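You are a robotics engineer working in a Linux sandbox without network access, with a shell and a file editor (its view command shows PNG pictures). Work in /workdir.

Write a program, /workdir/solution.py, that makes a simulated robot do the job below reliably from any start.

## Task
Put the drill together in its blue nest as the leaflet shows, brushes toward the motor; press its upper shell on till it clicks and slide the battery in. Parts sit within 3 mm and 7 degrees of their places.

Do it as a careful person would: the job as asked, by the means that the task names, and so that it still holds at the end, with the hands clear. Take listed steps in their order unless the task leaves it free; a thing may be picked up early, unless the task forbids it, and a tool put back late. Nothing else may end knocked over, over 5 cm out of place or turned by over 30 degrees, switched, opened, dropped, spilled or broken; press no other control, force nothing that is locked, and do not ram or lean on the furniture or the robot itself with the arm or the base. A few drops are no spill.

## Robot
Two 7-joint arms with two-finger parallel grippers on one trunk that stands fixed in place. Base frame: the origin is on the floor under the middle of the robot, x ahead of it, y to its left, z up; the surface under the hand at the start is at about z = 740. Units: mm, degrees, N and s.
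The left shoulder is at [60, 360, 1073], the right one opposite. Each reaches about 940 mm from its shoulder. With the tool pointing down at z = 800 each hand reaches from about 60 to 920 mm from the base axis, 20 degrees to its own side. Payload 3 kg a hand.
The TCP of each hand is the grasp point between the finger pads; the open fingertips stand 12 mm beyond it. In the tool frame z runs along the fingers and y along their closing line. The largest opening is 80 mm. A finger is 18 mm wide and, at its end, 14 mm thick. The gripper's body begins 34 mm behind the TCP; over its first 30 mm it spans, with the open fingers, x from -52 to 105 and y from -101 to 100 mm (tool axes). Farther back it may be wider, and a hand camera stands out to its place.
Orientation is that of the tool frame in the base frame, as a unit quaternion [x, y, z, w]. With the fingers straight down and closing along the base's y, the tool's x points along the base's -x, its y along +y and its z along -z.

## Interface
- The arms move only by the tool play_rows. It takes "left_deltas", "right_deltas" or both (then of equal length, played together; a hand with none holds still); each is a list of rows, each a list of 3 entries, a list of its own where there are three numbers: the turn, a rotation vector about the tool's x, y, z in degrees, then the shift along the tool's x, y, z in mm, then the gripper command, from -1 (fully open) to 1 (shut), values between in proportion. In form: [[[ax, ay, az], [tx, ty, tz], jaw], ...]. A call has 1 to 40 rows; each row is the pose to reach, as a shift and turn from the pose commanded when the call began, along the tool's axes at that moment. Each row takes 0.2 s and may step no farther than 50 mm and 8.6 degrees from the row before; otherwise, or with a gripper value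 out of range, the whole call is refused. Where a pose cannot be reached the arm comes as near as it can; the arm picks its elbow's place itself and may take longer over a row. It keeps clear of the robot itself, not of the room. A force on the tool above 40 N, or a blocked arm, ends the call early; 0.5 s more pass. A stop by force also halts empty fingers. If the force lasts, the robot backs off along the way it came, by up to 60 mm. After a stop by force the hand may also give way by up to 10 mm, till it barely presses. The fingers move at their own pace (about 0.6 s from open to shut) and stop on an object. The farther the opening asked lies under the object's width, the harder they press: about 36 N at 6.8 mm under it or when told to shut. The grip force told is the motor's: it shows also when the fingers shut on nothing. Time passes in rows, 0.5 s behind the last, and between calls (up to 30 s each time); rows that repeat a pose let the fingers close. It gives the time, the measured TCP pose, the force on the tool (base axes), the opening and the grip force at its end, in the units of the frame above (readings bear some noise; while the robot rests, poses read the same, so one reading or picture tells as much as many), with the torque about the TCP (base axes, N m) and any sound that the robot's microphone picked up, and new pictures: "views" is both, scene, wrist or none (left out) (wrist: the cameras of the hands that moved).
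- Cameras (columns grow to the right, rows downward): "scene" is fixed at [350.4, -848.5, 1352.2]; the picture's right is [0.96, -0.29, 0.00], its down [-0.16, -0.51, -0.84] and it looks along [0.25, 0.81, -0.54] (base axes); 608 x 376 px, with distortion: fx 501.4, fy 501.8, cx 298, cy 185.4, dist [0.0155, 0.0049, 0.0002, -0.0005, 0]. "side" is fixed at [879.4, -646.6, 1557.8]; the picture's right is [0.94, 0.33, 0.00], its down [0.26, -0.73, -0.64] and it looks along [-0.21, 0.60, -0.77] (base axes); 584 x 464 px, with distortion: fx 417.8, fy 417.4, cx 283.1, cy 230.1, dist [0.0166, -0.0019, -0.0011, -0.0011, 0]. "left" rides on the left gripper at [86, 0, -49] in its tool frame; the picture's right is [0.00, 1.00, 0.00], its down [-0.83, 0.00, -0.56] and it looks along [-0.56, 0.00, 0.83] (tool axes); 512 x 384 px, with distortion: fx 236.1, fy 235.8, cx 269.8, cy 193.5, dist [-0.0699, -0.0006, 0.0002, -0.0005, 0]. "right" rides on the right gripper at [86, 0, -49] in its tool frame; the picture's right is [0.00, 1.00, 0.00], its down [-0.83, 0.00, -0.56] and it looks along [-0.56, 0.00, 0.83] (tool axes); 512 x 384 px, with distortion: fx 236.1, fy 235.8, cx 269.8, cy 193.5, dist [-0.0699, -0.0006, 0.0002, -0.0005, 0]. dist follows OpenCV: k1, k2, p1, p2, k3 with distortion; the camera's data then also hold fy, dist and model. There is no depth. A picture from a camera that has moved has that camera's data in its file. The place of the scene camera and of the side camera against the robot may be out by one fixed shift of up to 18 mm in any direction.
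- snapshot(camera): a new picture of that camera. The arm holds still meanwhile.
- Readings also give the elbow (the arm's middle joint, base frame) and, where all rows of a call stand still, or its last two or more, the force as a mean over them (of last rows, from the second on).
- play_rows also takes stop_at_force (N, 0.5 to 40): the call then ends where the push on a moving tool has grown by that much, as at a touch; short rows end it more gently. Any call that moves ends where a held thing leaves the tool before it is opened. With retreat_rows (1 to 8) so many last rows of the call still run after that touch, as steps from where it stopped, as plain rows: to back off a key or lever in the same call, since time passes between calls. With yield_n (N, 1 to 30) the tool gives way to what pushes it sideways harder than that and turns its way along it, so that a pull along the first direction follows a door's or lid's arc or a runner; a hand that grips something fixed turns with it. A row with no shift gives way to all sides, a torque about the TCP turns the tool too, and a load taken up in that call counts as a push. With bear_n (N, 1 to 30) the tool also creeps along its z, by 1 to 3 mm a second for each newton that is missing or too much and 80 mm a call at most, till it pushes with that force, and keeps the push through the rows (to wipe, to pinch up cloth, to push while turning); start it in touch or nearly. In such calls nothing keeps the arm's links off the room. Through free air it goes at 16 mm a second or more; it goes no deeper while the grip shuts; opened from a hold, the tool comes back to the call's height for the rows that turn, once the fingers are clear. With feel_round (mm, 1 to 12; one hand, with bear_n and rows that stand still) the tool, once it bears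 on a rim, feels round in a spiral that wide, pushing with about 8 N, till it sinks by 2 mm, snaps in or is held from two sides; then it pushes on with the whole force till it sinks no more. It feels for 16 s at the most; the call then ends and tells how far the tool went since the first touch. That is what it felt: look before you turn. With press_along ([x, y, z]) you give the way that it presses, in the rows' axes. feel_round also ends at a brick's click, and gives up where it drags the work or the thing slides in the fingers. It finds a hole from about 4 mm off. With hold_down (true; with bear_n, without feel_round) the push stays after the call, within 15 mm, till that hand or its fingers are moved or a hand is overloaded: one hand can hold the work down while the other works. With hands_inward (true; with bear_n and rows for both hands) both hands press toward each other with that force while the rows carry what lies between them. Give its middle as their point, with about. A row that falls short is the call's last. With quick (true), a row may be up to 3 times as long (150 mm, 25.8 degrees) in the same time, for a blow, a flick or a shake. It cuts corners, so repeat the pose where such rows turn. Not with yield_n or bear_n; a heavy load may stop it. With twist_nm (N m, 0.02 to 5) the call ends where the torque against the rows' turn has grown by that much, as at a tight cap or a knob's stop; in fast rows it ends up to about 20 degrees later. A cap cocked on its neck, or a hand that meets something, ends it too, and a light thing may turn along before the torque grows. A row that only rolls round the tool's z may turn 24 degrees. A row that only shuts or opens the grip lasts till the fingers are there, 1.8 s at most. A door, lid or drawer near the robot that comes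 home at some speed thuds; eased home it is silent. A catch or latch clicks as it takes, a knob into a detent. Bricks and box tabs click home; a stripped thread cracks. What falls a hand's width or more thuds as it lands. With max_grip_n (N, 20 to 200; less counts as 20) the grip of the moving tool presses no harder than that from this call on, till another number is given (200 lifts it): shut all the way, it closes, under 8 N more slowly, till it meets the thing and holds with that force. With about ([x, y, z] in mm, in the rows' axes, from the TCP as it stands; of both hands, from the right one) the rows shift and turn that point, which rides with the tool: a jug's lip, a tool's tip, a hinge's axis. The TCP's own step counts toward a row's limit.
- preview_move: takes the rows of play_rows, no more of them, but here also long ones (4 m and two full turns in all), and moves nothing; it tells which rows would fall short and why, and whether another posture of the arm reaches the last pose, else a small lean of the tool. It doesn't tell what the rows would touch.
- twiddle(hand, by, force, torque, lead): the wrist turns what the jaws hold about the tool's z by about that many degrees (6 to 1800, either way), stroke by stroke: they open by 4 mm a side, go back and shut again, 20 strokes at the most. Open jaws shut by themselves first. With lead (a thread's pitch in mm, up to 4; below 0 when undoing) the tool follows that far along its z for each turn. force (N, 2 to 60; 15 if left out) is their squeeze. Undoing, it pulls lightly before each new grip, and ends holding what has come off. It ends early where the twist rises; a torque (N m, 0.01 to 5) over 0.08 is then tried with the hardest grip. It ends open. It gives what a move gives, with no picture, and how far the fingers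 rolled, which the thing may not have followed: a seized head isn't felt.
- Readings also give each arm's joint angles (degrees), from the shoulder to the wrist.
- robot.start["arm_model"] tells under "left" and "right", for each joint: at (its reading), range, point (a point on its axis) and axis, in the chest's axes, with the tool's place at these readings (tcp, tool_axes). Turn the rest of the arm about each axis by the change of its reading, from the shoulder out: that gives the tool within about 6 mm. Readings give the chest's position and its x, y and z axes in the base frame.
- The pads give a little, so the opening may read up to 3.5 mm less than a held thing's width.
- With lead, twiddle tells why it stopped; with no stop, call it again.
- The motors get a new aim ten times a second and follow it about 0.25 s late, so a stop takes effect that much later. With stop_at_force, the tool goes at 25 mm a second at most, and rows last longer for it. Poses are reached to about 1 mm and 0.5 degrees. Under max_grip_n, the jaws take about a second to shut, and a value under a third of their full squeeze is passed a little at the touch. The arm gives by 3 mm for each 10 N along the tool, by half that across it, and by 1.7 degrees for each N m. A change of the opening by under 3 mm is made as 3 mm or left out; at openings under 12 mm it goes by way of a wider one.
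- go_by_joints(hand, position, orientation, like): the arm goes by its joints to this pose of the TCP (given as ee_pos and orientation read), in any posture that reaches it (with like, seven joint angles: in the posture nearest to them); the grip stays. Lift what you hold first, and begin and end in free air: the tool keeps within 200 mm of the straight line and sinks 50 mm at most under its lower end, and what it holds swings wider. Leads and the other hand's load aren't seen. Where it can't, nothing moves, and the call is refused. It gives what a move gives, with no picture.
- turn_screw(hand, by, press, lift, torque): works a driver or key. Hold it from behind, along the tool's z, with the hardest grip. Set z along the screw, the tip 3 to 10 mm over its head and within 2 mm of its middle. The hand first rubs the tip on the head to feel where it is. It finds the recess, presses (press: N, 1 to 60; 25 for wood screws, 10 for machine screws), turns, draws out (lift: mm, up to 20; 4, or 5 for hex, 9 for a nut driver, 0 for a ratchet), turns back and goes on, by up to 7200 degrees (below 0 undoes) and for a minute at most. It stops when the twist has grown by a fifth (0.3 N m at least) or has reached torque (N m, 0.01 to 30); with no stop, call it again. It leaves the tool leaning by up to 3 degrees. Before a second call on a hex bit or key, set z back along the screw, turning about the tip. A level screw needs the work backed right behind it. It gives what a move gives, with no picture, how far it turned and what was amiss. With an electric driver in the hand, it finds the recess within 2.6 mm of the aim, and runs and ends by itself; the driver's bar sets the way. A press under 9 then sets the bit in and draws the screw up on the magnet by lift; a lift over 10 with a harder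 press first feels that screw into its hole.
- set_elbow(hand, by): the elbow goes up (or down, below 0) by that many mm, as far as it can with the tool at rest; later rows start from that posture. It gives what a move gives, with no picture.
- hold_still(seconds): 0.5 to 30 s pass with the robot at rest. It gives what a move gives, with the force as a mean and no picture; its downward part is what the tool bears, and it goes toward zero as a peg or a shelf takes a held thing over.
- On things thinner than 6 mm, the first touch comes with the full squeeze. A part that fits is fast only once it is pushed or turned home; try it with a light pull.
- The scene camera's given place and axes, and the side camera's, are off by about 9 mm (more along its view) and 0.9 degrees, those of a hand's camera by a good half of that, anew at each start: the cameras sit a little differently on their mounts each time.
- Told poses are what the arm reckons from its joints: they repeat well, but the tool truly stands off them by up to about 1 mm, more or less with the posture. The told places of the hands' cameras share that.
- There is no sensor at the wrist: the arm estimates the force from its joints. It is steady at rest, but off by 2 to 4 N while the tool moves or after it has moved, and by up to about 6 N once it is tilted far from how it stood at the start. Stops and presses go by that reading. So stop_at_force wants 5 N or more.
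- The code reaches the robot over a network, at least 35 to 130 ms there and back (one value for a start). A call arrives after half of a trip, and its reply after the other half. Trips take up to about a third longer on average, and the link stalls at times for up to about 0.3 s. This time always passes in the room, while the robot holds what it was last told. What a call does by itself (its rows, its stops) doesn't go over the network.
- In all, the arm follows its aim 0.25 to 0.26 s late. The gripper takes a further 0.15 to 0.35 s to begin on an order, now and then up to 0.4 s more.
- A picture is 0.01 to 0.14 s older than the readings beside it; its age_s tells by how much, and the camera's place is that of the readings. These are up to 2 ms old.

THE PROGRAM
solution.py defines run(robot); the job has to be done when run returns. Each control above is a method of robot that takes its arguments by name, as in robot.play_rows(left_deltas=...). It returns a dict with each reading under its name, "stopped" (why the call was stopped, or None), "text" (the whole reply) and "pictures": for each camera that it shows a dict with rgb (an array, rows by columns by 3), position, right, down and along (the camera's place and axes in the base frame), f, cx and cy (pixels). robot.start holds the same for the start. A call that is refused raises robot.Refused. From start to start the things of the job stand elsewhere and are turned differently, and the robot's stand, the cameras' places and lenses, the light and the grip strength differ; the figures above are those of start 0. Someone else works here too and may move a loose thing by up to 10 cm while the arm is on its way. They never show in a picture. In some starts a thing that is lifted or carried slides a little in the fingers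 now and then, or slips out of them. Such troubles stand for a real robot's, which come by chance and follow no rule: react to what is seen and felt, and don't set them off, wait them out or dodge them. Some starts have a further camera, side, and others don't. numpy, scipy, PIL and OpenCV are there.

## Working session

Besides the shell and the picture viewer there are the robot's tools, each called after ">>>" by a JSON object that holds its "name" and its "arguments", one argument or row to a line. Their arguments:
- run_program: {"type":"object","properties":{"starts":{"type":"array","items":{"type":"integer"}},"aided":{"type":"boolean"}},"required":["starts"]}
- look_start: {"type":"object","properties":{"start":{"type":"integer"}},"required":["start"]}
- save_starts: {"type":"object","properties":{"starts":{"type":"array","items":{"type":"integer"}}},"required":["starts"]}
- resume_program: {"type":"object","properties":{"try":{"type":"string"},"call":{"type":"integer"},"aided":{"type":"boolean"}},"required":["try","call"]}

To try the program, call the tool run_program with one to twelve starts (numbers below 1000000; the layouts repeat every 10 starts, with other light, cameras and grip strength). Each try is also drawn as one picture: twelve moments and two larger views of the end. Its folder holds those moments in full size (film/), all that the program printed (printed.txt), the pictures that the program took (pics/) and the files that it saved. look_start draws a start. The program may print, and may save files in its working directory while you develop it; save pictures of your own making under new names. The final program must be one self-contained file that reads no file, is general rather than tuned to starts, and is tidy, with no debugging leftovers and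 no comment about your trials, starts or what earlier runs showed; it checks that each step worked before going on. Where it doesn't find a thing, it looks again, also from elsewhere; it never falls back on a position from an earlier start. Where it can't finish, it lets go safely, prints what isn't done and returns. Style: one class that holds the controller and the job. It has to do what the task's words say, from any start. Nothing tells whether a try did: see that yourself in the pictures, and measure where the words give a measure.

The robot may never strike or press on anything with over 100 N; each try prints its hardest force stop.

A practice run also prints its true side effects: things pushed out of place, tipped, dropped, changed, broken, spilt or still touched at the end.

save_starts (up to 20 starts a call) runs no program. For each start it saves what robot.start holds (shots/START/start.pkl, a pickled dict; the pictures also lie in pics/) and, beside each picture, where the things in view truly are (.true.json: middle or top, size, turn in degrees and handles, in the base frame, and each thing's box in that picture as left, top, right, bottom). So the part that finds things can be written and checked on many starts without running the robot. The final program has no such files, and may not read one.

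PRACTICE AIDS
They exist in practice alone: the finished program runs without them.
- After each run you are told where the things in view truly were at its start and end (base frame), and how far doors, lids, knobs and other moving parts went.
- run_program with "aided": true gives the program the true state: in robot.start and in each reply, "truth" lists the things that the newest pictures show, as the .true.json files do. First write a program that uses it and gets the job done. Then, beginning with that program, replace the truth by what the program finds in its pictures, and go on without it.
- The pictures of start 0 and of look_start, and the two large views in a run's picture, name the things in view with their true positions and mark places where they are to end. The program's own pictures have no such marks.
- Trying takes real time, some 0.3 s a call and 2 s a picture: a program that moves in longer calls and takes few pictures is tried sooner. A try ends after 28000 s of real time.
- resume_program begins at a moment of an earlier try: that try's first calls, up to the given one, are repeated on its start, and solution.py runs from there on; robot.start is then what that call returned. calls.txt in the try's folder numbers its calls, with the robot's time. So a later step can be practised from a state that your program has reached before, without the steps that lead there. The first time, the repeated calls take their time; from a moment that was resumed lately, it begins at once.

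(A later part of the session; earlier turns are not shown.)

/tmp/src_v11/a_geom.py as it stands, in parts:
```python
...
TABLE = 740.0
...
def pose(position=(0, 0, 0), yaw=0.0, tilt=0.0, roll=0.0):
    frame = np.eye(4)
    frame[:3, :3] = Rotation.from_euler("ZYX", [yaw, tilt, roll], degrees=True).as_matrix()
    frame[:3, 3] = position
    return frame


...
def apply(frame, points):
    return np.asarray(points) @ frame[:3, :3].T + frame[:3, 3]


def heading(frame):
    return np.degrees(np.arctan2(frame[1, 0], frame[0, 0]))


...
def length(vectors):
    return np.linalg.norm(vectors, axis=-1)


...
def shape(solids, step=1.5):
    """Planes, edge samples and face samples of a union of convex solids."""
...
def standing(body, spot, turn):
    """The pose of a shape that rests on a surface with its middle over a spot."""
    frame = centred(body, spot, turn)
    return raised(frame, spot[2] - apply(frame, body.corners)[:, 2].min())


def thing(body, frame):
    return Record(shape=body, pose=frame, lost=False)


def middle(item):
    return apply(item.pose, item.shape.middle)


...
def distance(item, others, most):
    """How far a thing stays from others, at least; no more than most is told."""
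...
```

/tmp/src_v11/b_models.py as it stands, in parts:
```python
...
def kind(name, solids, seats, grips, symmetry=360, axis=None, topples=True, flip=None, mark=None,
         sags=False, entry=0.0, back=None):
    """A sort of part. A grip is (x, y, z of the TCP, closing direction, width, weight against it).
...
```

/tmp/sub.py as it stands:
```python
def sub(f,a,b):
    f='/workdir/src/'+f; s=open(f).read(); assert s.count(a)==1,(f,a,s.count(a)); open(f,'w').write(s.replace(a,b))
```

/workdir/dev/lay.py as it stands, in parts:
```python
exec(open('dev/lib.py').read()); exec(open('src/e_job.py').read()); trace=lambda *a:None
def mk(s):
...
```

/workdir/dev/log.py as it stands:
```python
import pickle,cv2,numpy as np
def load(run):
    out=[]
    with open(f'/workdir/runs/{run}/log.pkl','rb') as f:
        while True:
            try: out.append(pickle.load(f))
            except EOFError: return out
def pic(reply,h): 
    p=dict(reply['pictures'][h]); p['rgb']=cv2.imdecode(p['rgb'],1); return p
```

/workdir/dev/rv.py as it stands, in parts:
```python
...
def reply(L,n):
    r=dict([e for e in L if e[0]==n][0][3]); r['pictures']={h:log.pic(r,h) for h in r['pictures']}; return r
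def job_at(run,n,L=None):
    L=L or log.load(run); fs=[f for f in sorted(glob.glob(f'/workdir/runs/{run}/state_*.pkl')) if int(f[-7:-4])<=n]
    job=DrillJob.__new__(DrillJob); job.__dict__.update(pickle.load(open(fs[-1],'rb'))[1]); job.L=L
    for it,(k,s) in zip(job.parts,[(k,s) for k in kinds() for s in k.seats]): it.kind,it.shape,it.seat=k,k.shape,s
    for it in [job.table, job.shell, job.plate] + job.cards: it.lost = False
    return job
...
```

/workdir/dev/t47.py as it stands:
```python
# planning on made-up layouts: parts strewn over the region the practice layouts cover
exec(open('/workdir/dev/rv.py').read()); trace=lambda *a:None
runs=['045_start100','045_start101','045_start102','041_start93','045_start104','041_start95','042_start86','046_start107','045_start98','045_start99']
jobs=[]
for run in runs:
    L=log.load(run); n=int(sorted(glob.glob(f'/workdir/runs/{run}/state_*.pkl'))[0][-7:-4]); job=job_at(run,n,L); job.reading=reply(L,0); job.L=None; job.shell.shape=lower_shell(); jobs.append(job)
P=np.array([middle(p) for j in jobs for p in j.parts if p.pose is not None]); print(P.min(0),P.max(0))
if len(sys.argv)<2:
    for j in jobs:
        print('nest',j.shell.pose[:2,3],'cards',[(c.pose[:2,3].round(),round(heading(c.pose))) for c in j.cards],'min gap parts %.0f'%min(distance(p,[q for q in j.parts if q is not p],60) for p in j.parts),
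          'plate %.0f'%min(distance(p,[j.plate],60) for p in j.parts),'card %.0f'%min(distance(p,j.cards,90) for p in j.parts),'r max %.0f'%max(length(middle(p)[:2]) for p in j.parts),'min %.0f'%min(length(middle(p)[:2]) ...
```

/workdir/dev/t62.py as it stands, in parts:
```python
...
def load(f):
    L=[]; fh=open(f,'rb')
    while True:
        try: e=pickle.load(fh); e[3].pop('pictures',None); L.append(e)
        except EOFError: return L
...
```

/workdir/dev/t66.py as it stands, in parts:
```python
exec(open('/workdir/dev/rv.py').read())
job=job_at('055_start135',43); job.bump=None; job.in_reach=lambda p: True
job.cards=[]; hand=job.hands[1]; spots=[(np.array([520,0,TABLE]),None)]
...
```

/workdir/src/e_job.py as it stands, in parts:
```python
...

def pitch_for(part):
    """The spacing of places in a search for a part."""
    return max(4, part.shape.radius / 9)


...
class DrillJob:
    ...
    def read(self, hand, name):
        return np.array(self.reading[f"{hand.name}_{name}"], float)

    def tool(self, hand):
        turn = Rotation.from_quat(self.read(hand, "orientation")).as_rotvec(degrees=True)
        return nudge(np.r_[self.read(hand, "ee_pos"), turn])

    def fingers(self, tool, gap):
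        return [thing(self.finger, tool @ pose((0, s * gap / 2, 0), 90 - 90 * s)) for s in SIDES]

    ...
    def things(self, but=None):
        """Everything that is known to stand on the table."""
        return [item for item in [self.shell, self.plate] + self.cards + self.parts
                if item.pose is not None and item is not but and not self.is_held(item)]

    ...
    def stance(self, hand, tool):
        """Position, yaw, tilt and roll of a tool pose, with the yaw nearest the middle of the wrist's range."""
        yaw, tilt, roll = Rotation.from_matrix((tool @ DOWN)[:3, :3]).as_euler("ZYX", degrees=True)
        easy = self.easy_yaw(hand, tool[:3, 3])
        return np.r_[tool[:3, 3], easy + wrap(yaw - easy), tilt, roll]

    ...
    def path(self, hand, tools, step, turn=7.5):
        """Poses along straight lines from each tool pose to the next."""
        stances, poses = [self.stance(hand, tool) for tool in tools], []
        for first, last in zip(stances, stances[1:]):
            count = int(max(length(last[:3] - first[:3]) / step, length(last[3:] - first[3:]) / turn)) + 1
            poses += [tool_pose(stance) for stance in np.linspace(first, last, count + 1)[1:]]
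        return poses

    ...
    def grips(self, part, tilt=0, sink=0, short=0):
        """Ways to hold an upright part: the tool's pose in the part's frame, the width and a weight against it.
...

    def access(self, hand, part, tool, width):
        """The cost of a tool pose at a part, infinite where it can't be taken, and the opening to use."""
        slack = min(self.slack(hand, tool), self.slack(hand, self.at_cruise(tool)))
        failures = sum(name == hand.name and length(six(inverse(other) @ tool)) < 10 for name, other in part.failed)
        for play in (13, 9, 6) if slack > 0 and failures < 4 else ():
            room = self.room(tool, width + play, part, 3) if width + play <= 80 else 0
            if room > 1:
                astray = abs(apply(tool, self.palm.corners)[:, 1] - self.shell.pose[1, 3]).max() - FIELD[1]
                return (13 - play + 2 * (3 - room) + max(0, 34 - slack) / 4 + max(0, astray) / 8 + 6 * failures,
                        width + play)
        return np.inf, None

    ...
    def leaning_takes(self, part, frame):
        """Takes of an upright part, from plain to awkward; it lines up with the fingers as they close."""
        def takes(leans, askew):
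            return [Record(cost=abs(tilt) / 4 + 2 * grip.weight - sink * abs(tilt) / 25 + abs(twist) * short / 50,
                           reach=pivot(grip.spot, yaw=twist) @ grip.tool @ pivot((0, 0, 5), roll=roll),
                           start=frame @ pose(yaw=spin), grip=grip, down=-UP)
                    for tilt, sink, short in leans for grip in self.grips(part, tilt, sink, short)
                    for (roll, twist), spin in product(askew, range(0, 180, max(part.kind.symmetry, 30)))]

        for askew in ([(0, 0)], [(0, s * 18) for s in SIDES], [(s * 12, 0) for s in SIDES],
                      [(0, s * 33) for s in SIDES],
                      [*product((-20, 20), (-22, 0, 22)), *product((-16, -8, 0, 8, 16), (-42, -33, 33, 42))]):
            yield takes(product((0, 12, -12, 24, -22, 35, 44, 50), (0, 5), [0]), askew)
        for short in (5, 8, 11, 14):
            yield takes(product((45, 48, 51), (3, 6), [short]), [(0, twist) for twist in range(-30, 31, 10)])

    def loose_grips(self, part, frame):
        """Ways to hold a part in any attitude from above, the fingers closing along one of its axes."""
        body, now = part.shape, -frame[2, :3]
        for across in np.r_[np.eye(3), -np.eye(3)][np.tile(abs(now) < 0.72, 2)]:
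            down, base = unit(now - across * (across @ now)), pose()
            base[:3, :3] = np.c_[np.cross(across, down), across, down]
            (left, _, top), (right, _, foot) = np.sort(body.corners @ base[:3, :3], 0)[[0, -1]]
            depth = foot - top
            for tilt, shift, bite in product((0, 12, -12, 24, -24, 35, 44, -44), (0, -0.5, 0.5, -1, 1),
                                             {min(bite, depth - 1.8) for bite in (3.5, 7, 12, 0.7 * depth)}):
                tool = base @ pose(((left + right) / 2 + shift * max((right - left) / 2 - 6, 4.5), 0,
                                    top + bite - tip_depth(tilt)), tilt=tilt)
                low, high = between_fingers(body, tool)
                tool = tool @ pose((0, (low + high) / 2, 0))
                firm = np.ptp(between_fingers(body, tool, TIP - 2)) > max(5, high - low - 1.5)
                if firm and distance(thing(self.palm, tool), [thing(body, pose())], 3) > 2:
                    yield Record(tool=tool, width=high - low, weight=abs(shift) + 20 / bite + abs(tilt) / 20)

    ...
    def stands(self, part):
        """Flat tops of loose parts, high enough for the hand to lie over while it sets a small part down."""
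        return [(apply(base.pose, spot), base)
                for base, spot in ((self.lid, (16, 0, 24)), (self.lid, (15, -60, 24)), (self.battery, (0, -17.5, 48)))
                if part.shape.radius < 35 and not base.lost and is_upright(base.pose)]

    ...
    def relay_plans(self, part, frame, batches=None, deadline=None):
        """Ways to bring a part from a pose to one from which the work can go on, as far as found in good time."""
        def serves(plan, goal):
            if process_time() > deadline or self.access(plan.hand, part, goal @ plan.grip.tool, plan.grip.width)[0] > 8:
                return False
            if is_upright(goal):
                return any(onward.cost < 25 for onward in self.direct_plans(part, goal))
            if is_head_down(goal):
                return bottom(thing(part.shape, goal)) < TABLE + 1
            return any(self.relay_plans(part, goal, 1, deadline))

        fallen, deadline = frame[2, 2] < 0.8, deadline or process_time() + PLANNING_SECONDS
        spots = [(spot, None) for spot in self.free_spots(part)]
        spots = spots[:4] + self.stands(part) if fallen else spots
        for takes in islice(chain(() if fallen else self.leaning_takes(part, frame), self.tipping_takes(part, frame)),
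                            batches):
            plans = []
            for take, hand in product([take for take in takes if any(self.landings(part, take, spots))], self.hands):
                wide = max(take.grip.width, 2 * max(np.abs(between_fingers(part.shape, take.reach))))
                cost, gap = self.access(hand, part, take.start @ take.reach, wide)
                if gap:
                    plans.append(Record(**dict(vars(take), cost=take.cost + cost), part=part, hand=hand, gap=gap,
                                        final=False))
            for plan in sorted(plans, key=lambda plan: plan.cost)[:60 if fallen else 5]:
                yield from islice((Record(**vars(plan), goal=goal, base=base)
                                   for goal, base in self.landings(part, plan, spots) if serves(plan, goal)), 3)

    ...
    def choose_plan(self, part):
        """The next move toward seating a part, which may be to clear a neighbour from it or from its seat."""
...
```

```bash
cd /workdir; sed -n '/^#318 PLAN/,/^#336 PLAN/p' runs/035_start51/trace.txt | cut -c1-170 | head -40; sed -n '/^#249 PLAN/,/^#261 PLAN/p' runs/040_start81/trace.txt | cut -c1-170 | head -30; cat > dev/t67.py <<'EOF'
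import sys; sys.path.insert(0,'/workdir/dev'); import log
for run,a,b in (('031_start41',225,250),('035_start51',318,360),('040_start81',249,290),('045_start101',231,255),('046_start111',252,275),('050_start121',351,375)):
    try: L=log.load(run)
    except Exception as e: print(run,e); continue
    print(run,[(e[0],t['tilt'],t['centre'][2]) for e in L if a<=e[0]<=b for t in e[3].get('truth') or [] if 'gear' in t['name']])
EOF
python3 dev/t67.py
```

```text
#318 PLAN gear unit left cost 27 at [786 152 764 37 -0 0] w 37 50   cpu 371 t 918
#319   . l [833.1 189.0 831.9] miss [0.2 1.1 0.4 -0.2 0.2 -0.1] F [-1.7 -0.8 0.1] gap 50.7 0.0  
#319   recognise gear unit [-0.12] newest -0.12
Setback: the gear unit is not where it was.
#320   . l [833.1 189.1 831.9] miss [0.2 1.2 0.4 -0.2 0.2 -0.1] F [-1.7 -1.0 0.0] gap 50.7 0.1  
#321   . l [813.6 173.5 858.4] miss [0.3 -0.9 0.4 0.1 0.1 -0.1] F [0.2 -0.3 -0.6] gap 79.5 0.0  
#322   . l [812.9 173.3 858.5] miss [0.9 -0.1 0.3 -0.2 -0.0 -0.2] F [-1.2 -1.8 -0.2] gap 79.5 0.1  
#323   . l [813.3 203.5 858.5] miss [-0.9 0.3 0.3 -0.1 0.1 -0.1] F [-0.1 -1.5 0.8] gap 79.5 0.0  
#323 found gear unit ('[769 209 761]', -35, 0.08)
#323 found gear unit ('[792 184 784]', 104, -0.05)
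#323 EXAMINED gear unit [769 209 761] up [-0.00 -0.00 1.00] yaw -35 score 0.08 truth [([746.0, 194.0, 761.0], -71.0, 1)] cpu 394
#324   . l [813.4 203.5 858.5] miss [-0.9 0.2 0.3 -0.1 0.1 -0.1] F [0.1 -1.5 0.7] gap 79.5 0.0  
#325   . l [753.6 103.2 899.2] miss [-0.1 0.6 0.8 -0.2 0.2 0.0] F [-0.6 0.8 -0.9] gap 79.5 0.1  
#326   . l [753.6 103.2 899.1] miss [-0.1 0.6 0.9 -0.1 0.2 0.0] F [-0.4 0.7 -0.9] gap 79.5 0.0  
#327   . l [753.7 243.2 900.0] miss [-0.2 0.6 0.0 -0.2 0.2 -0.0] F [0.3 -1.7 1.3] gap 79.5 0.2  
#328   . l [753.7 243.0 899.9] miss [-0.2 0.4 0.1 -0.2 0.2 -0.0] F [0.2 -1.6 1.3] gap 79.5 0.0  
#329   . l [839.9 249.6 899.8] miss [-0.1 0.8 0.2 -0.2 0.2 -0.0] F [-2.3 -1.6 -0.3] gap 79.5 0.1  
#330   . l [839.9 249.5 899.7] miss [-0.1 0.7 0.3 -0.2 0.2 -0.0] F [-2.3 -1.5 -0.4] gap 79.5 0.1  
#331   . l [813.5 125.1 899.4] miss [-0.2 0.6 0.6 -0.2 0.2 0.0] F [-0.5 -1.1 0.1] gap 79.5 0.0  
#331 found gear unit ('[747 195 761]', -71, 0.37)
#332   . l [813.5 125.3 899.4] miss [-0.2 0.8 0.6 -0.2 0.2 0.0] F [-0.4 -1.1 0.2] gap 79.5 0.1  
#333   . l [776.9 165.1 858.5] miss [0.1 -0.5 0.3 0.1 0.1 -0.3] F [-0.1 -1.8 0.9] gap 79.5 0.1  
#334   . l [747.0 195.3 859.0] miss [0.7 0.2 -0.2 -0.1 0.1 -0.0] F [0.2 -0.6 -0.5] gap 79.5 0.1  
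#335   . l [746.7 225.6 858.3] miss [-0.9 0.7 0.5 -0.0 -0.2 -0.1] F [-0.5 -0.2 -0.2] gap 79.5 0.0  
#335 found gear unit ('[747 194 761]', -71, 0.45)
#335 found gear unit ('[747 194 762]', -71, 0.48)
#335 EXAMINED gear unit [747 194 761] up [0.00 -0.00 1.00] yaw -71 score 0.45 truth [([746.0, 194.0, 761.0], -71.0, 1)] cpu 413
#336 PLAN gear unit left cost 38 at [736 227 764 -71 -0 -0] w 37 50   cpu 413 t 995
#249 PLAN gear unit left cost 27 at [785 151 763 37 -0 0] w 37 50   cpu 234 t 593
#250   . l [832.1 186.9 832.7] miss [1.0 0.1 -0.6 0.1 0.0 0.2] F [-0.7 0.3 0.5] gap 49.9 0.1  
#250   recognise gear unit [0.4] newest 0.4
#251   . l [784.5 151.3 803.4] miss [0.8 0.4 -0.4 0.1 0.0 0.0] F [-0.7 0.1 0.7] gap 49.9 0.1  
#251   recognise gear unit [0.39] newest 0.39
#252   . l [784.8 151.3 763.0] miss [0.8 0.0 -0.6 0.1 0.0 -0.1] F [0.3 -0.5 -0.6] gap 49.9 0.0 {'stop_at_force': 7} 
#252   recognise gear unit [0.35] newest 0.28
#252   fit before grip support 0.00 delta [-0.50 -0.20 -0.02 -0.10 0.03 -0.21]
#253   . l [784.8 151.2 763.0] miss [0.8 -0.0 -0.6 0.1 0.0 -0.1] F [-1.4 -0.3 0.4] gap 38.0 30.8  
#254   . l [784.4 151.6 777.3] miss [0.9 0.5 0.1 0.1 0.1 -0.1] F [1.1 0.1 -3.3] gap 38.0 31.1  
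#254 INJECT gear unit row 21 [-56 0 90]
#256   . l [783.2 145.4 833.0] miss [188.5 35.7 -0.9 -0.2 -0.0 -122.7] F [0.0 0.8 0.4] gap 0.0 24.3  
Setback: the gear unit slipped out of the fingers.
#257   . l [783.2 145.4 833.0] miss [0.0 -0.0 0.0 -0.0 -0.0 -0.0] F [0.0 0.6 0.5] gap 0.0 24.6  
#258   . l [782.7 164.5 859.2] miss [0.2 -0.3 -0.4 -0.0 0.0 0.0] F [1.0 0.0 0.3] gap 80.1 0.0  
#259   . l [812.5 223.7 858.9] miss [-0.5 0.3 -0.1 0.2 -0.0 0.1] F [-1.4 0.3 0.6] gap 80.1 0.2  
#260   . l [812.3 163.9 858.5] miss [0.1 -0.4 0.3 -0.2 0.0 0.0] F [0.0 0.2 0.4] gap 80.1 0.1  
#260 found gear unit ('[806 172 761]', 42, 0.42)
#260 EXAMINED gear unit [806 172 761] up [-0.00 -0.00 1.00] yaw 42 score 0.41 truth [([806.0, 173.0, 761.0], 41.0, 4)] cpu 260
#261 PLAN gear unit left cost 32 at [781 150 764 42 0 -0] w 37 50   cpu 260 t 626
031_start41 [(225, 0, 760.0), (226, 0, 760.0), (227, 0, 760.0), (228, 0, 760.0), (229, 0, 761.0), (230, 0, 775.0), (231, 0, 829.0), (232, 0, 829.0), (233, 0, 797.0), (234, 0, 794.0), (235, 0, 794.0), (236, 0, 793.0), (237, 0, 793.0), (238, 0, 793.0), (239, 0, 770.0), (240, 0, 770.0), (241, 0, 770.0), (242, 0, 770.0), (243, 0, 770.0), (244, 0, 770.0), (245, 0, 770.0), (246, 0, 770.0), (247, 0, 770.0), (248, 0, 770.0), (249, 0, 770.0), (250, 0, 770.0)]
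035_start51 [(318, 0, 760.0), (319, 1, 761.0), (320, 1, 761.0), (321, 1, 761.0), (322, 1, 761.0), (323, 1, 761.0), (324, 1, 761.0), (325, 1, 761.0), (326, 1, 761.0), (327, 1, 761.0), (328, 1, 761.0), (329, 1, 761.0), (330, 1, 761.0), (331, 1, 761.0), (332, 1, 761.0), (333, 1, 761.0), (334, 1, 761.0), (335, 1, 761.0), (336, 1, 761.0), (337, 1, 761.0), (338, 1, 761.0), (339, 1, 761.0), (340, 1, 761.0), (341, 1, 776.0), (342, 1, 829.0), (343, 1, 828.0), (344, 1, 797.0), (345, 1, 794.0), (346, 1, 793.0), (347, 1, 793.0), (348, 1, 792.0), (349, 1, 792.0), (350, 1, 791.0), (351, 1, 791.0), (352, 1, 770.0), (353, 1, 770.0), (354, 0, 770.0), (355, 0, 770.0), (356, 0, 770.0), (357, 0, 770.0), (358, 0, 770.0), (359, 0, 770.0), (360, 0, 770.0)]
040_start81 [(249, 0, 760.0), (250, 0, 760.0), (251, 0, 760.0), (252, 0, 760.0), (253, 0, 761.0), (254, 0, 775.0), (255, 4, 761.0), (256, 4, 761.0), (257, 4, 761.0), (258, 4, 761.0), (259, 4, 761.0), (260, 4, 761.0), (261, 4, 761.0), (262, 4, 761.0), (263, 4, 761.0), (264, 4, 761.0), (265, 4, 761.0), (266, 4, 775.0), (267, 4, 829.0), (268, 4, 828.0), (269, 4, 798.0), (270, 4, 794.0), (271, 4, 770.0), (272, 4, 770.0), (273, 1, 770.0), (274, 1, 770.0), (275, 1, 770.0), (276, 1, 770.0), (277, 1, 770.0), (278, 1, 770.0), (279, 1, 770.0), (280, 1, 770.0), (281, 1, 770.0), (282, 1, 770.0), (283, 1, 770.0), (284, 1, 770.0), (285, 1, 770.0), (286, 1, 770.0), (287, 1, 770.0), (288, 1, 770.0), (289, 1, 770.0), (290, 1, 770.0)]
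045_start101 [(231, 0, 760.0), (232, 0, 760.0), (233, 0, 760.0), (234, 0, 760.0), (235, 0, 760.0), (236, 0, 760.0), (237, 0, 761.0), (238, 0, 775.0), (239, 0, 829.0), (240, 0, 798.0), (241, 0, 795.0), (242, 0, 794.0), (243, 0, 794.0), (244, 0, 793.0), (245, 0, 793.0), (246, 0, 793.0), (247, 0, 791.0), (248, 0, 770.0), (249, 0, 770.0), (250, 0, 770.0), (251, 0, 770.0), (252, 0, 770.0), (253, 0, 770.0), (254, 0, 770.0), (255, 0, 770.0)]
046_start111 [(252, 0, 760.0), (253, 0, 760.0), (254, 0, 760.0), (255, 0, 760.0), (256, 0, 760.0), (257, 0, 760.0), (258, 0, 761.0), (259, 0, 775.0), (260, 0, 828.0), (261, 0, 796.0), (262, 0, 794.0), (263, 0, 793.0), (264, 0, 793.0), (265, 0, 793.0), (266, 1, 792.0), (267, 1, 792.0), (268, 1, 791.0), (269, 1, 770.0), (270, 1, 770.0), (271, 0, 770.0), (272, 0, 770.0), (273, 0, 770.0), (274, 0, 770.0), (275, 0, 770.0)]
050_start121 [(351, 0, 760.0), (352, 0, 760.0), (353, 0, 760.0), (354, 0, 760.0), (355, 0, 760.0), (356, 0, 761.0), (357, 0, 774.0), (358, 115, 761.0), (359, 115, 761.0), (360, 115, 761.0), (361, 115, 761.0), (362, 115, 761.0), (363, 115, 761.0), (364, 115, 761.0), (365, 115, 761.0), (366, 115, 761.0), (367, 115, 761.0), (368, 115, 761.0), (369, 115, 775.0), (370, 114, 770.0), (371, 114, 761.0), (372, 114, 761.0), (373, 116, 761.0), (374, 116, 761.0), (375, 116, 761.0)]
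```

```bash
cd /workdir; export OMP_NUM_THREADS=1 OPENBLAS_NUM_THREADS=1; cat > dev/t68.py <<'EOF'
exec(open('/workdir/dev/rv.py').read())
job=job_at('055_start135',43)
for part in job.parts[1:]:
    me=thing(part.shape,pose()); bad=[]
    for tilt,sink,short in [*product((0,12,-12,24,-22,35,44,50),(0,5),[0]),*product((45,51),(3,6),(5,14) if part.shape.radius<35 else ())]:
        for n,g in enumerate(job.grips(part,tilt,sink,short)):
            d=distance(thing(job.palm,g.tool),[me],6)
            if d<3: bad.append((tilt,sink,short,round(heading(g.tool)),round(g.width),round(d,1)))
    print(part.kind.name,round(part.shape.radius),[tuple(float(x) for x in b) for b in bad])
# the touch of 126
L=log.load('059_start126'); r=reply(L,48); job.reading=r; tool=job.tool(job.hands[1]); gear=job.parts[8]
gear.pose=standing(gear.shape,np.array([768,188,TABLE]),pose(yaw=-89)[:3,:3])
print('palm',distance(thing(job.palm,tool),[gear],20),'fingers',[distance(f,[gear],20) for f in job.fingers(tool,65)],[t for t in r['truth'] if 'gear' in t['name']] if 'truth' in r else '')
EOF
cd /tmp/w; timeout 100 python3 /workdir/dev/t68.py
```

```text
brush holder 14 []
dust filter 20 []
reversing lever 15 []
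work light 16 []
speed slide 16 []
belt clip 23 []
motor 36 []
gear unit 65 [(24.0, 0.0, 0.0, 180.0, 40.0, 1.9), (24.0, 0.0, 0.0, 180.0, 37.0, 1.9), (24.0, 5.0, 0.0, 180.0, 40.0, -2.3), (24.0, 5.0, 0.0, 180.0, 37.0, -2.2), (-22.0, 0.0, 0.0, 0.0, 37.0, -5.8), (-22.0, 5.0, 0.0, 0.0, 40.0, 2.8), (-22.0, 5.0, 0.0, 0.0, 37.0, -9.6), (35.0, 0.0, 0.0, 180.0, 40.0, -7.5), (35.0, 0.0, 0.0, 0.0, 40.0, 2.7), (35.0, 0.0, 0.0, 180.0, 37.0, -7.4), (35.0, 5.0, 0.0, 180.0, 40.0, -10.9), (35.0, 5.0, 0.0, 0.0, 40.0, -1.4), (35.0, 5.0, 0.0, 180.0, 37.0, -11.0), (44.0, 0.0, 0.0, 180.0, 40.0, -15.3), (44.0, 0.0, 0.0, 0.0, 40.0, -2.4), (44.0, 0.0, 0.0, 180.0, 37.0, -14.5), (44.0, 5.0, 0.0, 180.0, 40.0, -18.7), (44.0, 5.0, 0.0, 0.0, 40.0, -6.6), (44.0, 5.0, 0.0, 180.0, 37.0, -18.0), (50.0, 0.0, 0.0, 180.0, 40.0, -20.0), (50.0, 0.0, 0.0, 0.0, 40.0, -5.3), (50.0, 0.0, 0.0, 180.0, 37.0, -20.0), (50.0, 5.0, 0.0, 180.0, 40.0, -20.0), (50.0, 5.0, 0.0, 0.0, 40.0, -8.5), (50.0, 5.0, 0.0, 180.0, 37.0, -20.0)]
terminal block 20 []
control board 21 []
capacitor 16 []
trigger switch 32 []
upper shell 112 [(-22.0, 0.0, 0.0, 100.0, 50.0, -2.4), (-22.0, 0.0, 0.0, 0.0, 56.0, 0.9), (-22.0, 5.0, 0.0, 100.0, 50.0, -6.9), (-22.0, 5.0, 0.0, 0.0, 56.0, -3.7), (35.0, 0.0, 0.0, -80.0, 50.0, -1.5), (35.0, 0.0, 0.0, 180.0, 56.0, -1.5), (35.0, 5.0, 0.0, 100.0, 50.0, 0.4), (35.0, 5.0, 0.0, -80.0, 50.0, -5.1), (35.0, 5.0, 0.0, 180.0, 56.0, -5.0), (44.0, 0.0, 0.0, 100.0, 50.0, -2.8), (44.0, 0.0, 0.0, -80.0, 50.0, -9.2), (44.0, 0.0, 0.0, 180.0, 56.0, -9.2), (44.0, 5.0, 0.0, 100.0, 50.0, -6.4), (44.0, 5.0, 0.0, -80.0, 50.0, -12.7), (44.0, 5.0, 0.0, 180.0, 56.0, -12.7), (50.0, 0.0, 0.0, 100.0, 50.0, -7.2), (50.0, 0.0, 0.0, -80.0, 50.0, -14.4), (50.0, 0.0, 0.0, 180.0, 56.0, -14.5), (50.0, 5.0, 0.0, 100.0, 50.0, -10.4), (50.0,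 5.0, 0.0, -80.0, 50.0, -17.8)]
battery 44 [(44.0, 5.0, 0.0, -90.0, 50.0, 0.8), (50.0, 0.0, 0.0, -90.0, 50.0, 1.3), (50.0, 5.0, 0.0, -90.0, 50.0, -3.1)]
palm -0.9579647458748752 fingers [np.float64(11.203661921269507), np.float64(7.08259380324489)] [{'name': 'gear unit with chuck', 'centre': [768.0, 188.0, 760.0], 'size': [124.0, 41.0, 41.0], 'yaw': -89.0, 'tilt': 0, 'foot_top_z': [740.0, 781.0]}]
```

```bash
cd /workdir; export OMP_NUM_THREADS=1 OPENBLAS_NUM_THREADS=1; cat > /tmp/e3.py <<'EOF'
exec(open('/tmp/sub.py').read())
sub('e_job.py','''        for short in (5, 8, 11, 14):
''','''        for short in (5, 8, 11, 14) if is_light(part) else ():
''')
sub('e_job.py','''def pitch_for(part):''','''def is_light(part):
    return part.shape.radius < 35


def pitch_for(part):''')
sub('e_job.py','''if part.shape.radius < 35 and not base.lost''','''if is_light(part) and not base.lost''')
sub('e_job.py','''    def access(self, hand, part, tool, width):''','''    def spares(self, part, tool):
        """Whether the gripper's body stays off a part; the tool is in the part's frame."""
        return distance(thing(self.palm, tool), [thing(part.shape, pose())], 3) > 1.5

    def access(self, hand, part, tool, width):''')
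sub('e_job.py','''if firm and distance(thing(self.palm, tool), [thing(body, pose())], 3) > 2:''','''if firm and self.spares(part, tool):''')
sub('e_job.py','''                if gap:
                    plans.append(Record(**dict(vars(take)''','''                if gap and self.spares(part, take.reach) and self.spares(part, take.grip.tool):
                    plans.append(Record(**dict(vars(take)''')
EOF
python3 /tmp/e3.py; cat > dev/t69.py <<'EOF'
exec(open('/workdir/dev/t47.py').read().split('P=np.array')[0])
rng=np.random.default_rng(int(sys.argv[1])); t0=time.time(); idx=int(sys.argv[2]); n=0; kinds_=[]
while time.time()-t0<float(sys.argv[3]):
    k=rng.integers(10); job=jobs[k]; job.in_reach=lambda p:True; job.bump=None
    for i,p in enumerate(job.parts):
        p.failed=[]
        if i<idx: p.home=True; p.pose=job.shell.pose@p.seat
    part=job.parts[idx]; keep=part.pose; a=rng.uniform(0,6.283); spot=middle(part)+rng.uniform(40,100)*np.array([np.cos(a),np.sin(a),0]); spot[2]=TABLE
    part.pose=standing(part.shape,spot,pose(yaw=rng.uniform(0,360))[:3,:3])
    if distance(part,job.things(part),12)>=10:
        r=min(length((h.shoulder-spot)[:2]) for h in job.hands); t=time.time(); n+=1
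        try:
            p=job.choose_plan(part); s='direct' if p.final else 'aside '+p.part.kind.name if p.part is not part else 'lean' if 'spot' in vars(p.grip) else 'LOOSE'
            kinds_.append(s)
            if s!='direct': print(k,spot[:2].round(),round(heading(part.pose)),'r %.0f'%r,s,'cost %.0f'%p.cost,'pad',apply(p.grip.tool,(0,0,4)).round(),'stance',job.stance(p.hand,p.start@p.reach)[3:].round(),'w %.0f'%p.grip.width,'%.0fs'%(time.time()-t),flush=True)
        except RuntimeError as e: print(k,spot[:2].round(),round(heading(part.pose)),'r %.0f'%r,e,'%.0fs'%(time.time()-t),flush=True); kinds_.append('none')
    part.pose=keep; part.lost=False
import collections; print(collections.Counter(kinds_))
EOF
cd /tmp/w; timeout 150 python3 /workdir/dev/t69.py 1 8 45;  timeout 150 python3 /workdir/dev/t69.py 2 7 40
```

```text
1 [767. 188.] 145 r 728 lean cost 6 pad [-10.   0.  19.] stance [-35.   0.   0.] w 40 0s
8 [834. 184.] 29 r 793 lean cost 7 pad [-34.  -0.  16.] stance [-151.   12.    0.] w 37 0s
7 [708. 202.] -13 r 667 lean cost 0 pad [-10.   0.  19.] stance [-46.   0.   0.] w 40 3s
8 [724. 243.] 152 r 674 lean cost 7 pad [-9. -0. 16.] stance [-28.  12.   0.] w 40 0s
8 [900. 267.] 59 r 845 lean cost 16 pad [-33.  -0.  18.] stance [-139.   35.    0.] w 37 1s
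8 [824. 151.] 46 r 792 lean cost 8 pad [-32.  -0.  18.] stance [-134.   44.    0.] w 37 1s
4 [734. 225.] 132 r 688 lean cost 9 pad [-9. -0. 16.] stance [-48.  12.   0.] w 40 0s
1 [830. 228.] 113 r 781 lean cost 17 pad [-10.   0.  19.] stance [-67.   0.   0.] w 40 0s
8 [839. 150.] -145 r 807 lean cost 7 pad [-12.   0.  22.] stance [-178.   24.    0.] w 40 2s
0 [735. 243.] 106 r 685 lean cost 5 pad [-8. -0. 17.] stance [-74.  24.   0.] w 40 0s
8 [812. 182.] 141 r 773 lean cost 3 pad [-11.   0.  16.] stance [-39. -12.   0.] w 40 0s
1 [823. 264.] 140 r 769 lean cost 19 pad [-10.   0.  19.] stance [-40.   0.   0.] w 40 0s
5 [702. 358.] 159 r 642 lean cost 22 pad [-9. -0. 16.] stance [-21.  12.   0.] w 40 0s
6 [771. 146.] 161 r 742 lean cost 0 pad [-10.   0.  19.] stance [-19.   0.   0.] w 40 0s
1 [861. 188.] 69 r 820 lean cost 20 pad [-33.  -0.  23.] stance [-129.   35.    0.] w 37 0s
3 [839. 248.] 130 r 787 lean cost 14 pad [-11.   0.  16.] stance [-50. -12.   0.] w 40 0s
0 [803. 201.] 139 r 759 lean cost 2 pad [-10.   0.  19.] stance [-41.   0.   0.] w 40 0s
3 [702. 262.] 114 r 649 lean cost 7 pad [-8. -0. 17.] stance [-66.  24.   0.] w 40 0s
4 [867. 187.] 22 r 826 lean cost 11 pad [-32.  -0.  18.] stance [-158.   44.    0.] w 37 0s
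0 [865. 293.] 122 r 807 lean cost 26 pad [-11.   0.  16.] stance [-58. -12.  -0.] w 40 0s
9 [839. 216.] -138 r 793 lean cost 17 pad [-9. -0. 21.] stance [75. 12. -8.] w 40 6s
4 [865. 192.] -77 r 822 lean cost 28 pad [-9.  0. 17.] stance [-77. -22.   0.] w 40 0s
6 [814. 208.] 100 r 769 lean cost 5 pad [-10.   0.  19.] stance [-80.   0.   0.] w 40 0s
8 [777. 195.] 144 r 736 lean cost 0 pad [-10.   0.  19.] stance [-36.   0.   0.] w 40 0s
2 [597. 253.] 135 r 548 lean cost 5 pad [-8. -0. 17.] stance [-45.  24.   0.] w 40 0s
9 [702. 202.] 137 r 661 lean cost 1 pad [-9. -0. 16.] stance [-43.  12.   0.] w 40 0s
6 [806.  96.] 71 r 791 lean cost 11 pad [-34.  -0.  21.] stance [-109.   12.   12.] w 37 1s
5 [784. 270.] 108 r 730 lean cost 10 pad [-9. -0. 16.] stance [-72.  12.   0.] w 40 0s
9 [712. 157.] 126 r 683 lean cost 0 pad [-10.   0.  19.] stance [-54.   0.   0.] w 40 0s
3 [842. 233.] -139 r 792 lean cost 18 pad [-36.   0.  21.] stance [-139.   12.   12.] w 37 1s
8 [864. 304.] 113 r 806 lean cost 28 pad [-11.   0.  16.] stance [-67. -12.   0.] w 40 0s
3 [836. 312.] 142 r 778 lean cost 20 pad [-11.   0.  16.] stance [-38. -12.   0.] w 40 0s
0 [852. 297.] -168 r 794 lean cost 15 pad [-11.   0.  17.] stance [ 12. -22.  -0.] w 40 0s
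6 [807. 152.] -158 r 775 lean cost 1 pad [-11.   0.  16.] stance [-158.   12.    0.] w 40 0s
1 [862. 182.] -90 r 822 lean cost 25 pad [-9.  0. 17.] stance [-72. -22.   0.] w 40 0s
0 [793. 282.] 133 r 738 lean cost 11 pad [-10.   0.  19.] stance [-47.   0.   0.] w 40 0s
4 [754. 249.] 128 r 703 lean cost 12 pad [-9. -0. 16.] stance [-52.  12.   0.] w 40 0s
3 [876. 231.] -61 r 826 lean cost 23 pad [-9.  0. 17.] stance [-61. -22.  -0.] w 40 0s
2 [552. 289.] 141 r 497 lean cost 11 pad [-8. -0. 17.] stance [-39.  24.   0.] w 40 0s
9 [777. 124.] 72 r 755 lean cost 9 pad [-33.  -0.  17.] stance [-108.   24.   -0.] w 37 0s
1 [812. 220.] 157 r 765 lean cost 12 pad [-11.   0.  16.] stance [-23. -12.   0.] w 40 0s
8 [809. 168.] 100 r 773 lean cost 2 pad [-11.   0.  16.] stance [-80. -12.   0.] w 40 0s
0 [905. 217.] 103 r 857 lean cost 22 pad [-11.   0.  22.] stance [-44. -22.   8.] w 40 3s
9 [830. 246.] 156 r 778 lean cost 9 pad [-11.   0.  16.] stance [-24. -12.  -0.] w 40 0s
8 [868. 263.] -101 r 814 lean cost 13 pad [-11.   0.  17.] stance [ 61. -22.  -0.] w 40 0s
8 [782. 310.] 133 r 724 lean cost 13 pad [-9. -0. 16.] stance [-47.  12.   0.] w 40 0s
8 [858. 185.] -104 r 817 lean cost 5 pad [-10.   0.  19.] stance [ 76.   0. -12.] w 40 1s
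7 [784. 212.] 123 r 739 lean cost 0 pad [-10.   0.  19.] stance [-57.   0.   0.] w 40 0s
8 [837. 172.] 162 r 800 lean cost 1 pad [-11.   0.  17.] stance [-18. -22.   0.] w 40 0s
3 [723. 301.] 111 r 666 lean cost 12 pad [-8. -0. 17.] stance [-69.  24.   0.] w 40 0s
8 [775. 265.] 153 r 722 lean cost 10 pad [-10.   0.  19.] stance [-27.   0.   0.] w 40 0s
8 [838. 198.] 170 r 795 lean cost 4 pad [-11.   0.  17.] stance [-10. -22.   0.] w 40 0s
0 [907. 276.] -93 r 851 lean cost 24 pad [-12.   0.  22.] stance [-126.   24.    8.] w 40 4s
5 [786. 278.] 102 r 731 lean cost 11 pad [-9. -0. 16.] stance [-78.  12.  -0.] w 40 0s
0 [881. 312.] -142 r 822 lean cost 20 pad [-11.   0.  17.] stance [ 38. -22.   0.] w 40 0s
8 [867. 244.] 104 r 815 lean cost 30 pad [-11.   0.  22.] stance [-76. -22.   0.] w 40 0s
8 [847. 275.] -127 r 792 lean cost 10 pad [-11.   0.  17.] stance [ 53. -22.   0.] w 40 0s
2 [526. 207.] 88 r 490 lean cost 0 pad [-10.   0.  19.] stance [88.  0.  0.] w 40 0s
8 [879. 217.] -89 r 831 lean cost 8 pad [-10.   0.  19.] stance [ 91.   0. -12.] w 40 1s
8 [859. 184.] 53 r 818 lean cost 19 pad [-11.   0.  21.] stance [ 53.  12. -12.] w 40 1s
3 [871. 246.] 83 r 819 lean cost 9 pad [-10.   0.  19.] stance [ 83.  -0. -12.] w 40 1s
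8 [791. 306.] 125 r 733 lean cost 14 pad [-10.   0.  19.] stance [-55.   0.   0.] w 40 0s
8 [893. 211.] 131 r 847 lean cost 17 pad [-11.   0.  17.] stance [-31. -22.   0.] w 40 0s
3 [886. 269.] 75 r 831 lean cost 16 pad [-10.   0.  19.] stance [ 75.   0. -12.] w 40 1s
6 [817. 161.] 82 r 782 lean cost 5 pad [-11.   0.  16.] stance [-98. -12.   0.] w 40 0s
4 [872. 166.] -168 r 835 lean cost 13 pad [-11.   0.  17.] stance [-21. -22.  -0.] w 40 1s
0 [892. 215.] 160 r 845 lean cost 15 pad [-11.   0.  17.] stance [-20. -22.   0.] w 40 0s
Counter({'direct': 137, 'lean': 67})
2 [413. -72.] 68 r 455 lean cost 0 pad [ 0.  0. 23.] stance [68.  0.  0.] w 36 0s
0 [808. 114.] -119 r 787 lean cost 11 pad [10.  1. 14.] stance [-29. -12.  -0.] w 68 0s
0 [801.   7.] -9 r 821 lean cost 1 pad [ 1.  0. 21.] stance [ -9. -22.   0.] w 36 0s
7 [806.  -3.] 71 r 827 lean cost 14 pad [10. -2. 15.] stance [-199.   24.    0.] w 68 0s
5 [784.  78.] -143 r 777 lean cost 1 pad [-1.  0. 20.] stance [-143.   12.    0.] w 36 0s
8 [775. 142.] 109 r 748 lean cost 0 pad [ 0.  0. 23.] stance [-71.   0.   0.] w 36 0s
9 [798. -47.] 67 r 802 lean cost 14 pad [10. -1. 14.] stance [-23. -12.   0.] w 68 0s
0 [795. 129.] 104 r 770 lean cost 11 pad [10. -1. 14.] stance [-166.   12.    0.] w 68 0s
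8 [762. 156.] 130 r 731 lean cost 0 pad [ 0.  0. 23.] stance [-50.   0.   0.] w 36 0s
7 [803. 105.] -92 r 786 lean cost 13 pad [10.  1. 14.] stance [ -2. -12.  -0.] w 68 0s
9 [797.  40.] 61 r 804 lean cost 14 pad [10. -1. 19.] stance [-29. -12.   0.] w 68 0s
9 [770.  42.] -94 r 778 lean cost 16 pad [10.  0. 17.] stance [-4.  0.  0.] w 68 0s
4 [770.  64.] 44 r 769 lean cost 1 pad [ 0.  0. 23.] stance [44.  0.  0.] w 36 0s
8 [696. 147.] 118 r 671 lean cost 0 pad [ 0.  0. 23.] stance [-62.   0.   0.] w 36 0s
1 [849. -92.] -47 r 833 lean cost 7 pad [ 2. -0. 21.] stance [151.  24.   0.] w 36 1s
5 [796.  79.] 132 r 788 lean cost 11 pad [10. -2. 15.] stance [-138.   24.    0.] w 68 0s
6 [580. 134.] 102 r 567 lean cost 0 pad [ 0.  0. 23.] stance [102.   0.   0.] w 36 0s
7 [815. 112.] -70 r 795 lean cost 11 pad [10.  2. 15.] stance [-160.   24.    0.] w 68 0s
6 [597. 294.] 144 r 541 lean cost 12 pad [ 3. -0. 22.] stance [-36.  44.  -0.] w 36 0s
2 [453. -60.] 70 r 495 lean cost 10 pad [10.  0. 17.] stance [-20.   0.   0.] w 68 0s
0 [791.   3.] 72 r 814 lean cost 11 pad [10. -1. 15.] stance [-18. -22.  -0.] w 68 0s
2 [464.  71.] -143 r 497 lean cost 10 pad [10.  0. 17.] stance [127.   0.   0.] w 68 1s
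4 [793. -17.] 165 r 810 lean cost 2 pad [-2.  0. 22.] stance [165.  35.   0.] w 36 0s
7 [816. 147.] -68 r 785 lean cost 11 pad [10.  1. 14.] stance [ 22. -12.   0.] w 68 0s
3 [ 799. -200.] -53 r 756 lean cost 2 pad [ 2. -0. 22.] stance [127.  35.   0.] w 36 0s
1 [ 858. -102.] -81 r 838 lean cost 18 pad [10.  2. 15.] stance [189.  24.   0.] w 68 0s
0 [778.  -9.] 83 r 799 lean cost 5 pad [ 1.  0. 20.] stance [ 83. -12.   0.] w 36 0s
4 [779.  67.] 84 r 776 lean cost 6 pad [ 1.  0. 21.] stance [ 66. -22.   0.] w 36 1s
5 [787.  77.] -131 r 780 lean cost 2 pad [-2.  0. 22.] stance [-131.   35.    0.] w 36 0s
1 [853.  24.] -44 r 861 lean cost 15 pad [ 1.  0. 26.] stance [-44. -22.  -0.] w 36 0s
8 [793. 140.] 108 r 765 lean cost 2 pad [ 0.  0. 23.] stance [-72.   0.   0.] w 36 0s
4 [746.  79.] 156 r 742 lean cost 10 pad [10.  0. 17.] stance [-114.    0.    0.] w 68 0s
2 [403.  27.] 69 r 478 lean cost 0 pad [ 0.  0. 23.] stance [69.  0.  0.] w 36 0s
0 [804.  41.] -88 r 809 lean cost 11 pad [10.  1. 15.] stance [  2. -22.   0.] w 68 0s
6 [531. 255.] 124 r 483 lean cost 3 pad [ 3. -0. 22.] stance [-56.  50.   0.] w 36 0s
4 [791. -60.] -6 r 791 lean cost 1 pad [ 1. -0. 20.] stance [174.  12.   0.] w 36 0s
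7 [798.   7.] 25 r 818 lean cost 5 pad [ 1. -0. 20.] stance [205.  12.   0.] w 36 0s
1 [836.  25.] 64 r 846 lean cost 16 pad [10. -2. 15.] stance [-206.   24.   -0.] w 68 0s
9 [771.  63.] -87 r 771 lean cost 6 pad [ 1.  0. 25.] stance [-69. -12.  -0.] w 36 1s
0 [769. 111.] 141 r 751 lean cost 0 pad [ 0.  0. 23.] stance [-39.   0.   0.] w 36 0s
5 [754. 107.] 170 r 739 lean cost 10 pad [10.  0. 17.] stance [-100.    0.    0.] w 68 0s
0 [768. 112.] 116 r 751 lean cost 0 pad [ 0.  0. 23.] stance [-64.   0.   0.] w 36 0s
7 [786. 137.] -115 r 760 lean cost 4 pad [-2.  0. 22.] stance [-115.   35.    0.] w 36 0s
0 [782. 105.] -114 r 766 lean cost 3 pad [-2.  0. 21.] stance [-114.   24.    0.] w 36 0s
6 [649. 178.] 142 r 616 lean cost 0 pad [ 0.  0. 23.] stance [-38.   0.   0.] w 36 0s
6 [664. 134.] 103 r 645 lean cost 0 pad [ 0.  0. 23.] stance [-77.   0.   0.] w 36 0s
4 [764.  60.] 11 r 766 lean cost 0 pad [ 0.  0. 23.] stance [11.  0.  0.] w 36 0s
6 [598. 145.] 100 r 579 lean cost 0 pad [ 0.  0. 23.] stance [100.   0.   0.] w 36 0s
7 [804.   2.] 6 r 826 lean cost 1 pad [ 2. -0. 21.] stance [186.  24.   0.] w 36 1s
0 [785.  23.] 110 r 799 lean cost 9 pad [-1.  0. 26.] stance [-70. -22.  -0.] w 36 0s
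5 [789.  67.] -80 r 786 lean cost 11 pad [10.  1. 14.] stance [ 10. -12.   0.] w 68 0s
6 [617. 151.] 106 r 595 lean cost 0 pad [ 0.  0. 23.] stance [106.   0.   0.] w 36 0s
0 [812.  16.] -57 r 827 lean cost 18 pad [10.  2. 16.] stance [-147.   35.    0.] w 68 0s
5 [796.  -7.] 76 r 817 lean cost 13 pad [10. -1. 15.] stance [-14. -22.   0.] w 68 0s
4 [743.  53.] 175 r 749 lean cost 0 pad [ 0.  0. 23.] stance [-185.    0.    0.] w 36 0s
3 [ 801. -184.] -59 r 762 lean cost 13 pad [10.  1. 19.] stance [ 31. -12.   0.] w 68 0s
8 [791.  16.] -24 r 809 lean cost 1 pad [ 1.  0. 20.] stance [-24. -12.   0.] w 36 0s
2 [480.  69.] 74 r 511 lean cost 0 pad [ 0.  0. 23.] stance [74.  0.  0.] w 36 0s
8 [786.  37.] -141 r 795 lean cost 2 pad [-2.  0. 22.] stance [-141.   35.    0.] w 36 0s
5 [760. 101.] -60 r 747 lean cost 10 pad [10.  0. 17.] stance [-150.    0.    0.] w 68 0s
8 [752. 137.] 121 r 727 lean cost 0 pad [ 0.  0. 23.] stance [-59.   0.   0.] w 36 0s
1 [845. -86.] 47 r 832 lean cost 10 pad [ 1.  0. 25.] stance [ 47. -12.  -0.] w 36 0s
0 [799. 104.] 166 r 782 lean cost 1 pad [-1.  0. 20.] stance [-14. -12.  -0.] w 36 0s
9 [799.  74.] -100 r 793 lean cost 11 pad [10.  1. 14.] stance [-10. -12.   0.] w 68 0s
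4 [792.  52.] -156 r 795 lean cost 1 pad [-1.  0. 21.] stance [ 24. -22.   0.] w 36 0s
1 [845.   2.] 67 r 862 lean cost 24 pad [10. -2. 20.] stance [-203.   24.    0.] w 68 0s
0 [773. 123.] 100 r 751 lean cost 0 pad [ 0.  0. 23.] stance [-80.   0.   0.] w 36 0s
6 [638. 267.] 137 r 586 lean cost 7 pad [ 3. -0. 22.] stance [-43.  50.   0.] w 36 0s
6 [552. 168.] 90 r 528 lean cost 0 pad [ 0.  0. 23.] stance [90.  0.  0.] w 36 0s
3 [ 810. -188.] 73 r 770 lean cost 11 pad [10. -2. 15.] stance [163.  24.   0.] w 68 0s
8 [749. 127.] 128 r 728 lean cost 0 pad [ 0.  0. 23.] stance [-52.   0.   0.] w 36 0s
1 [ 835. -135.] 84 r 807 lean cost 11 pad [10. -2. 15.] stance [174.  24.   0.] w 68 0s
7 [824. 154.] 85 r 791 lean cost 11 pad [10. -1. 14.] stance [ -5. -12.   0.] w 68 0s
0 [752. 140.] 143 r 726 lean cost 0 pad [ 0.  0. 23.] stance [-37.   0.   0.] w 36 0s
4 [767.  56.] 126 r 769 lean cost 1 pad [-1.  0. 20.] stance [-54. -12.  -0.] w 36 0s
8 [810.  94.] 84 r 796 lean cost 11 pad [10. -1. 14.] stance [ -6. -12.   0.] w 68 0s
4 [701.  60.] 77 r 708 lean cost 0 pad [ 0.  0. 23.] stance [77.  0.  0.] w 36 0s
4 [801. -65.] -52 r 798 lean cost 8 pad [ 2. -0. 22.] stance [128.  35.   0.] w 36 0s
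0 [795.  24.] -19 r 808 lean cost 1 pad [ 1.  0. 20.] stance [-19. -12.  -0.] w 36 0s
1 [ 831. -115.] 104 r 809 lean cost 14 pad [10. -1. 14.] stance [194.  12.   0.] w 68 0s
0 [791.  12.] 163 r 810 lean cost 1 pad [-1.  0. 21.] stance [-17. -22.   0.] w 36 0s
7 [790. 124.] 74 r 767 lean cost 8 pad [ 1. -0. 25.] stance [-106.   12.    0.] w 36 0s
0 [777. -27.] 82 r 790 lean cost 11 pad [10. -1. 14.] stance [172.  12.   0.] w 68 0s
0 [777. 120.] -175 r 756 lean cost 1 pad [ 0.  0. 23.] stance [5. 0. 0.] w 36 0s
7 [792.  14.] 65 r 810 lean cost 2 pad [ 1.  0. 21.] stance [ 65. -22.   0.] w 36 0s
Counter({'direct': 153, 'lean': 85})
```

```bash
cd /workdir; export OMP_NUM_THREADS=1 OPENBLAS_NUM_THREADS=1; cat > dev/t70.py <<'EOF'
exec(open('/workdir/dev/t47.py').read().split('P=np.array')[0])
import collections
rng=np.random.default_rng(int(sys.argv[1])); t0=time.time(); tally=collections.Counter(); keeps=[[p.pose for p in j.parts] for j in jobs]
while time.time()-t0<float(sys.argv[2]):
    k=rng.integers(10); idx=rng.integers(15); job=jobs[k]; job.in_reach=lambda p:True; job.bump=None
    for i,p in enumerate(job.parts):
        p.failed=[]; p.home=i<idx; p.lost=False; p.pose=job.shell.pose@p.seat if p.home else keeps[k][i]
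    part=job.parts[idx]; a=rng.uniform(0,6.283); spot=middle(part)+rng.uniform(40,100)*np.array([np.cos(a),np.sin(a),0]); spot[2]=TABLE
    part.pose=standing(part.shape,spot,pose(yaw=rng.uniform(0,360))[:3,:3])
    if distance(part,job.things(part),12)>=10 and distance(job.plate,[part],12)>5 and all(distance(c,[part],12)>10 for c in job.cards):
        r=min(length((h.shoulder-spot)[:2]) for h in job.hands); t=time.time()
        try:
            p=job.choose_plan(part); s='direct' if p.final else 'aside '+p.part.kind.name if p.part is not part else 'LOOSE' if 'spot' not in vars(p.grip) else 'SHORT' if length((p.grip.tool[:3,3]-p.grip.spot)[:2])>1 else 'lean'
            if s not in('direct','lean'): print(k,part.kind.name,spot[:2].round(),round(heading(part.pose)),'r %.0f'%r,s,'cost %.0f'%p.cost,'stance',job.stance(p.hand,p.start@p.reach)[3:].round(),'%.0fs'%(time.time()-t),flush=True)
        except RuntimeError as e: print(k,part.kind.name,spot[:2].round(),round(heading(part.pose)),'r %.0f'%r,'card %.0f'%distance(part,job.cards,150),e,'%.0fs'%(time.time()-t),flush=True); s='none'
        tally[s]+=1
print(tally)
EOF
cd /tmp/w; timeout 250 python3 /workdir/dev/t70.py 1 170
```

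```text
4 control board [ 930. -422.] -41 r 873 card 23 there is no way to take the control board 8s
4 control board [ 916. -435.] -28 r 860 card 16 there is no way to take the control board 9s
4 control board [ 906. -379.] -143 r 846 card 36 there is no way to take the control board 9s
7 upper shell [ 791. -325.] 120 r 732 card 19 there is no way to take the upper shell 2s
0 gear unit [898. 201.] 44 r 853 card 19 there is no way to take the gear unit 8s
0 brush holder [934. 190.] 118 r 890 card 43 there is no way to take the brush holder 6s
4 control board [ 909. -427.] 83 r 852 card 22 there is no way to take the control board 10s
4 control board [ 921. -404.] 2 r 862 card 56 there is no way to take the control board 8s
7 upper shell [ 687. -301.] 167 r 630 card 94 there is no way to take the upper shell 2s
Counter({'direct': 772, 'lean': 117, 'none': 9})
```

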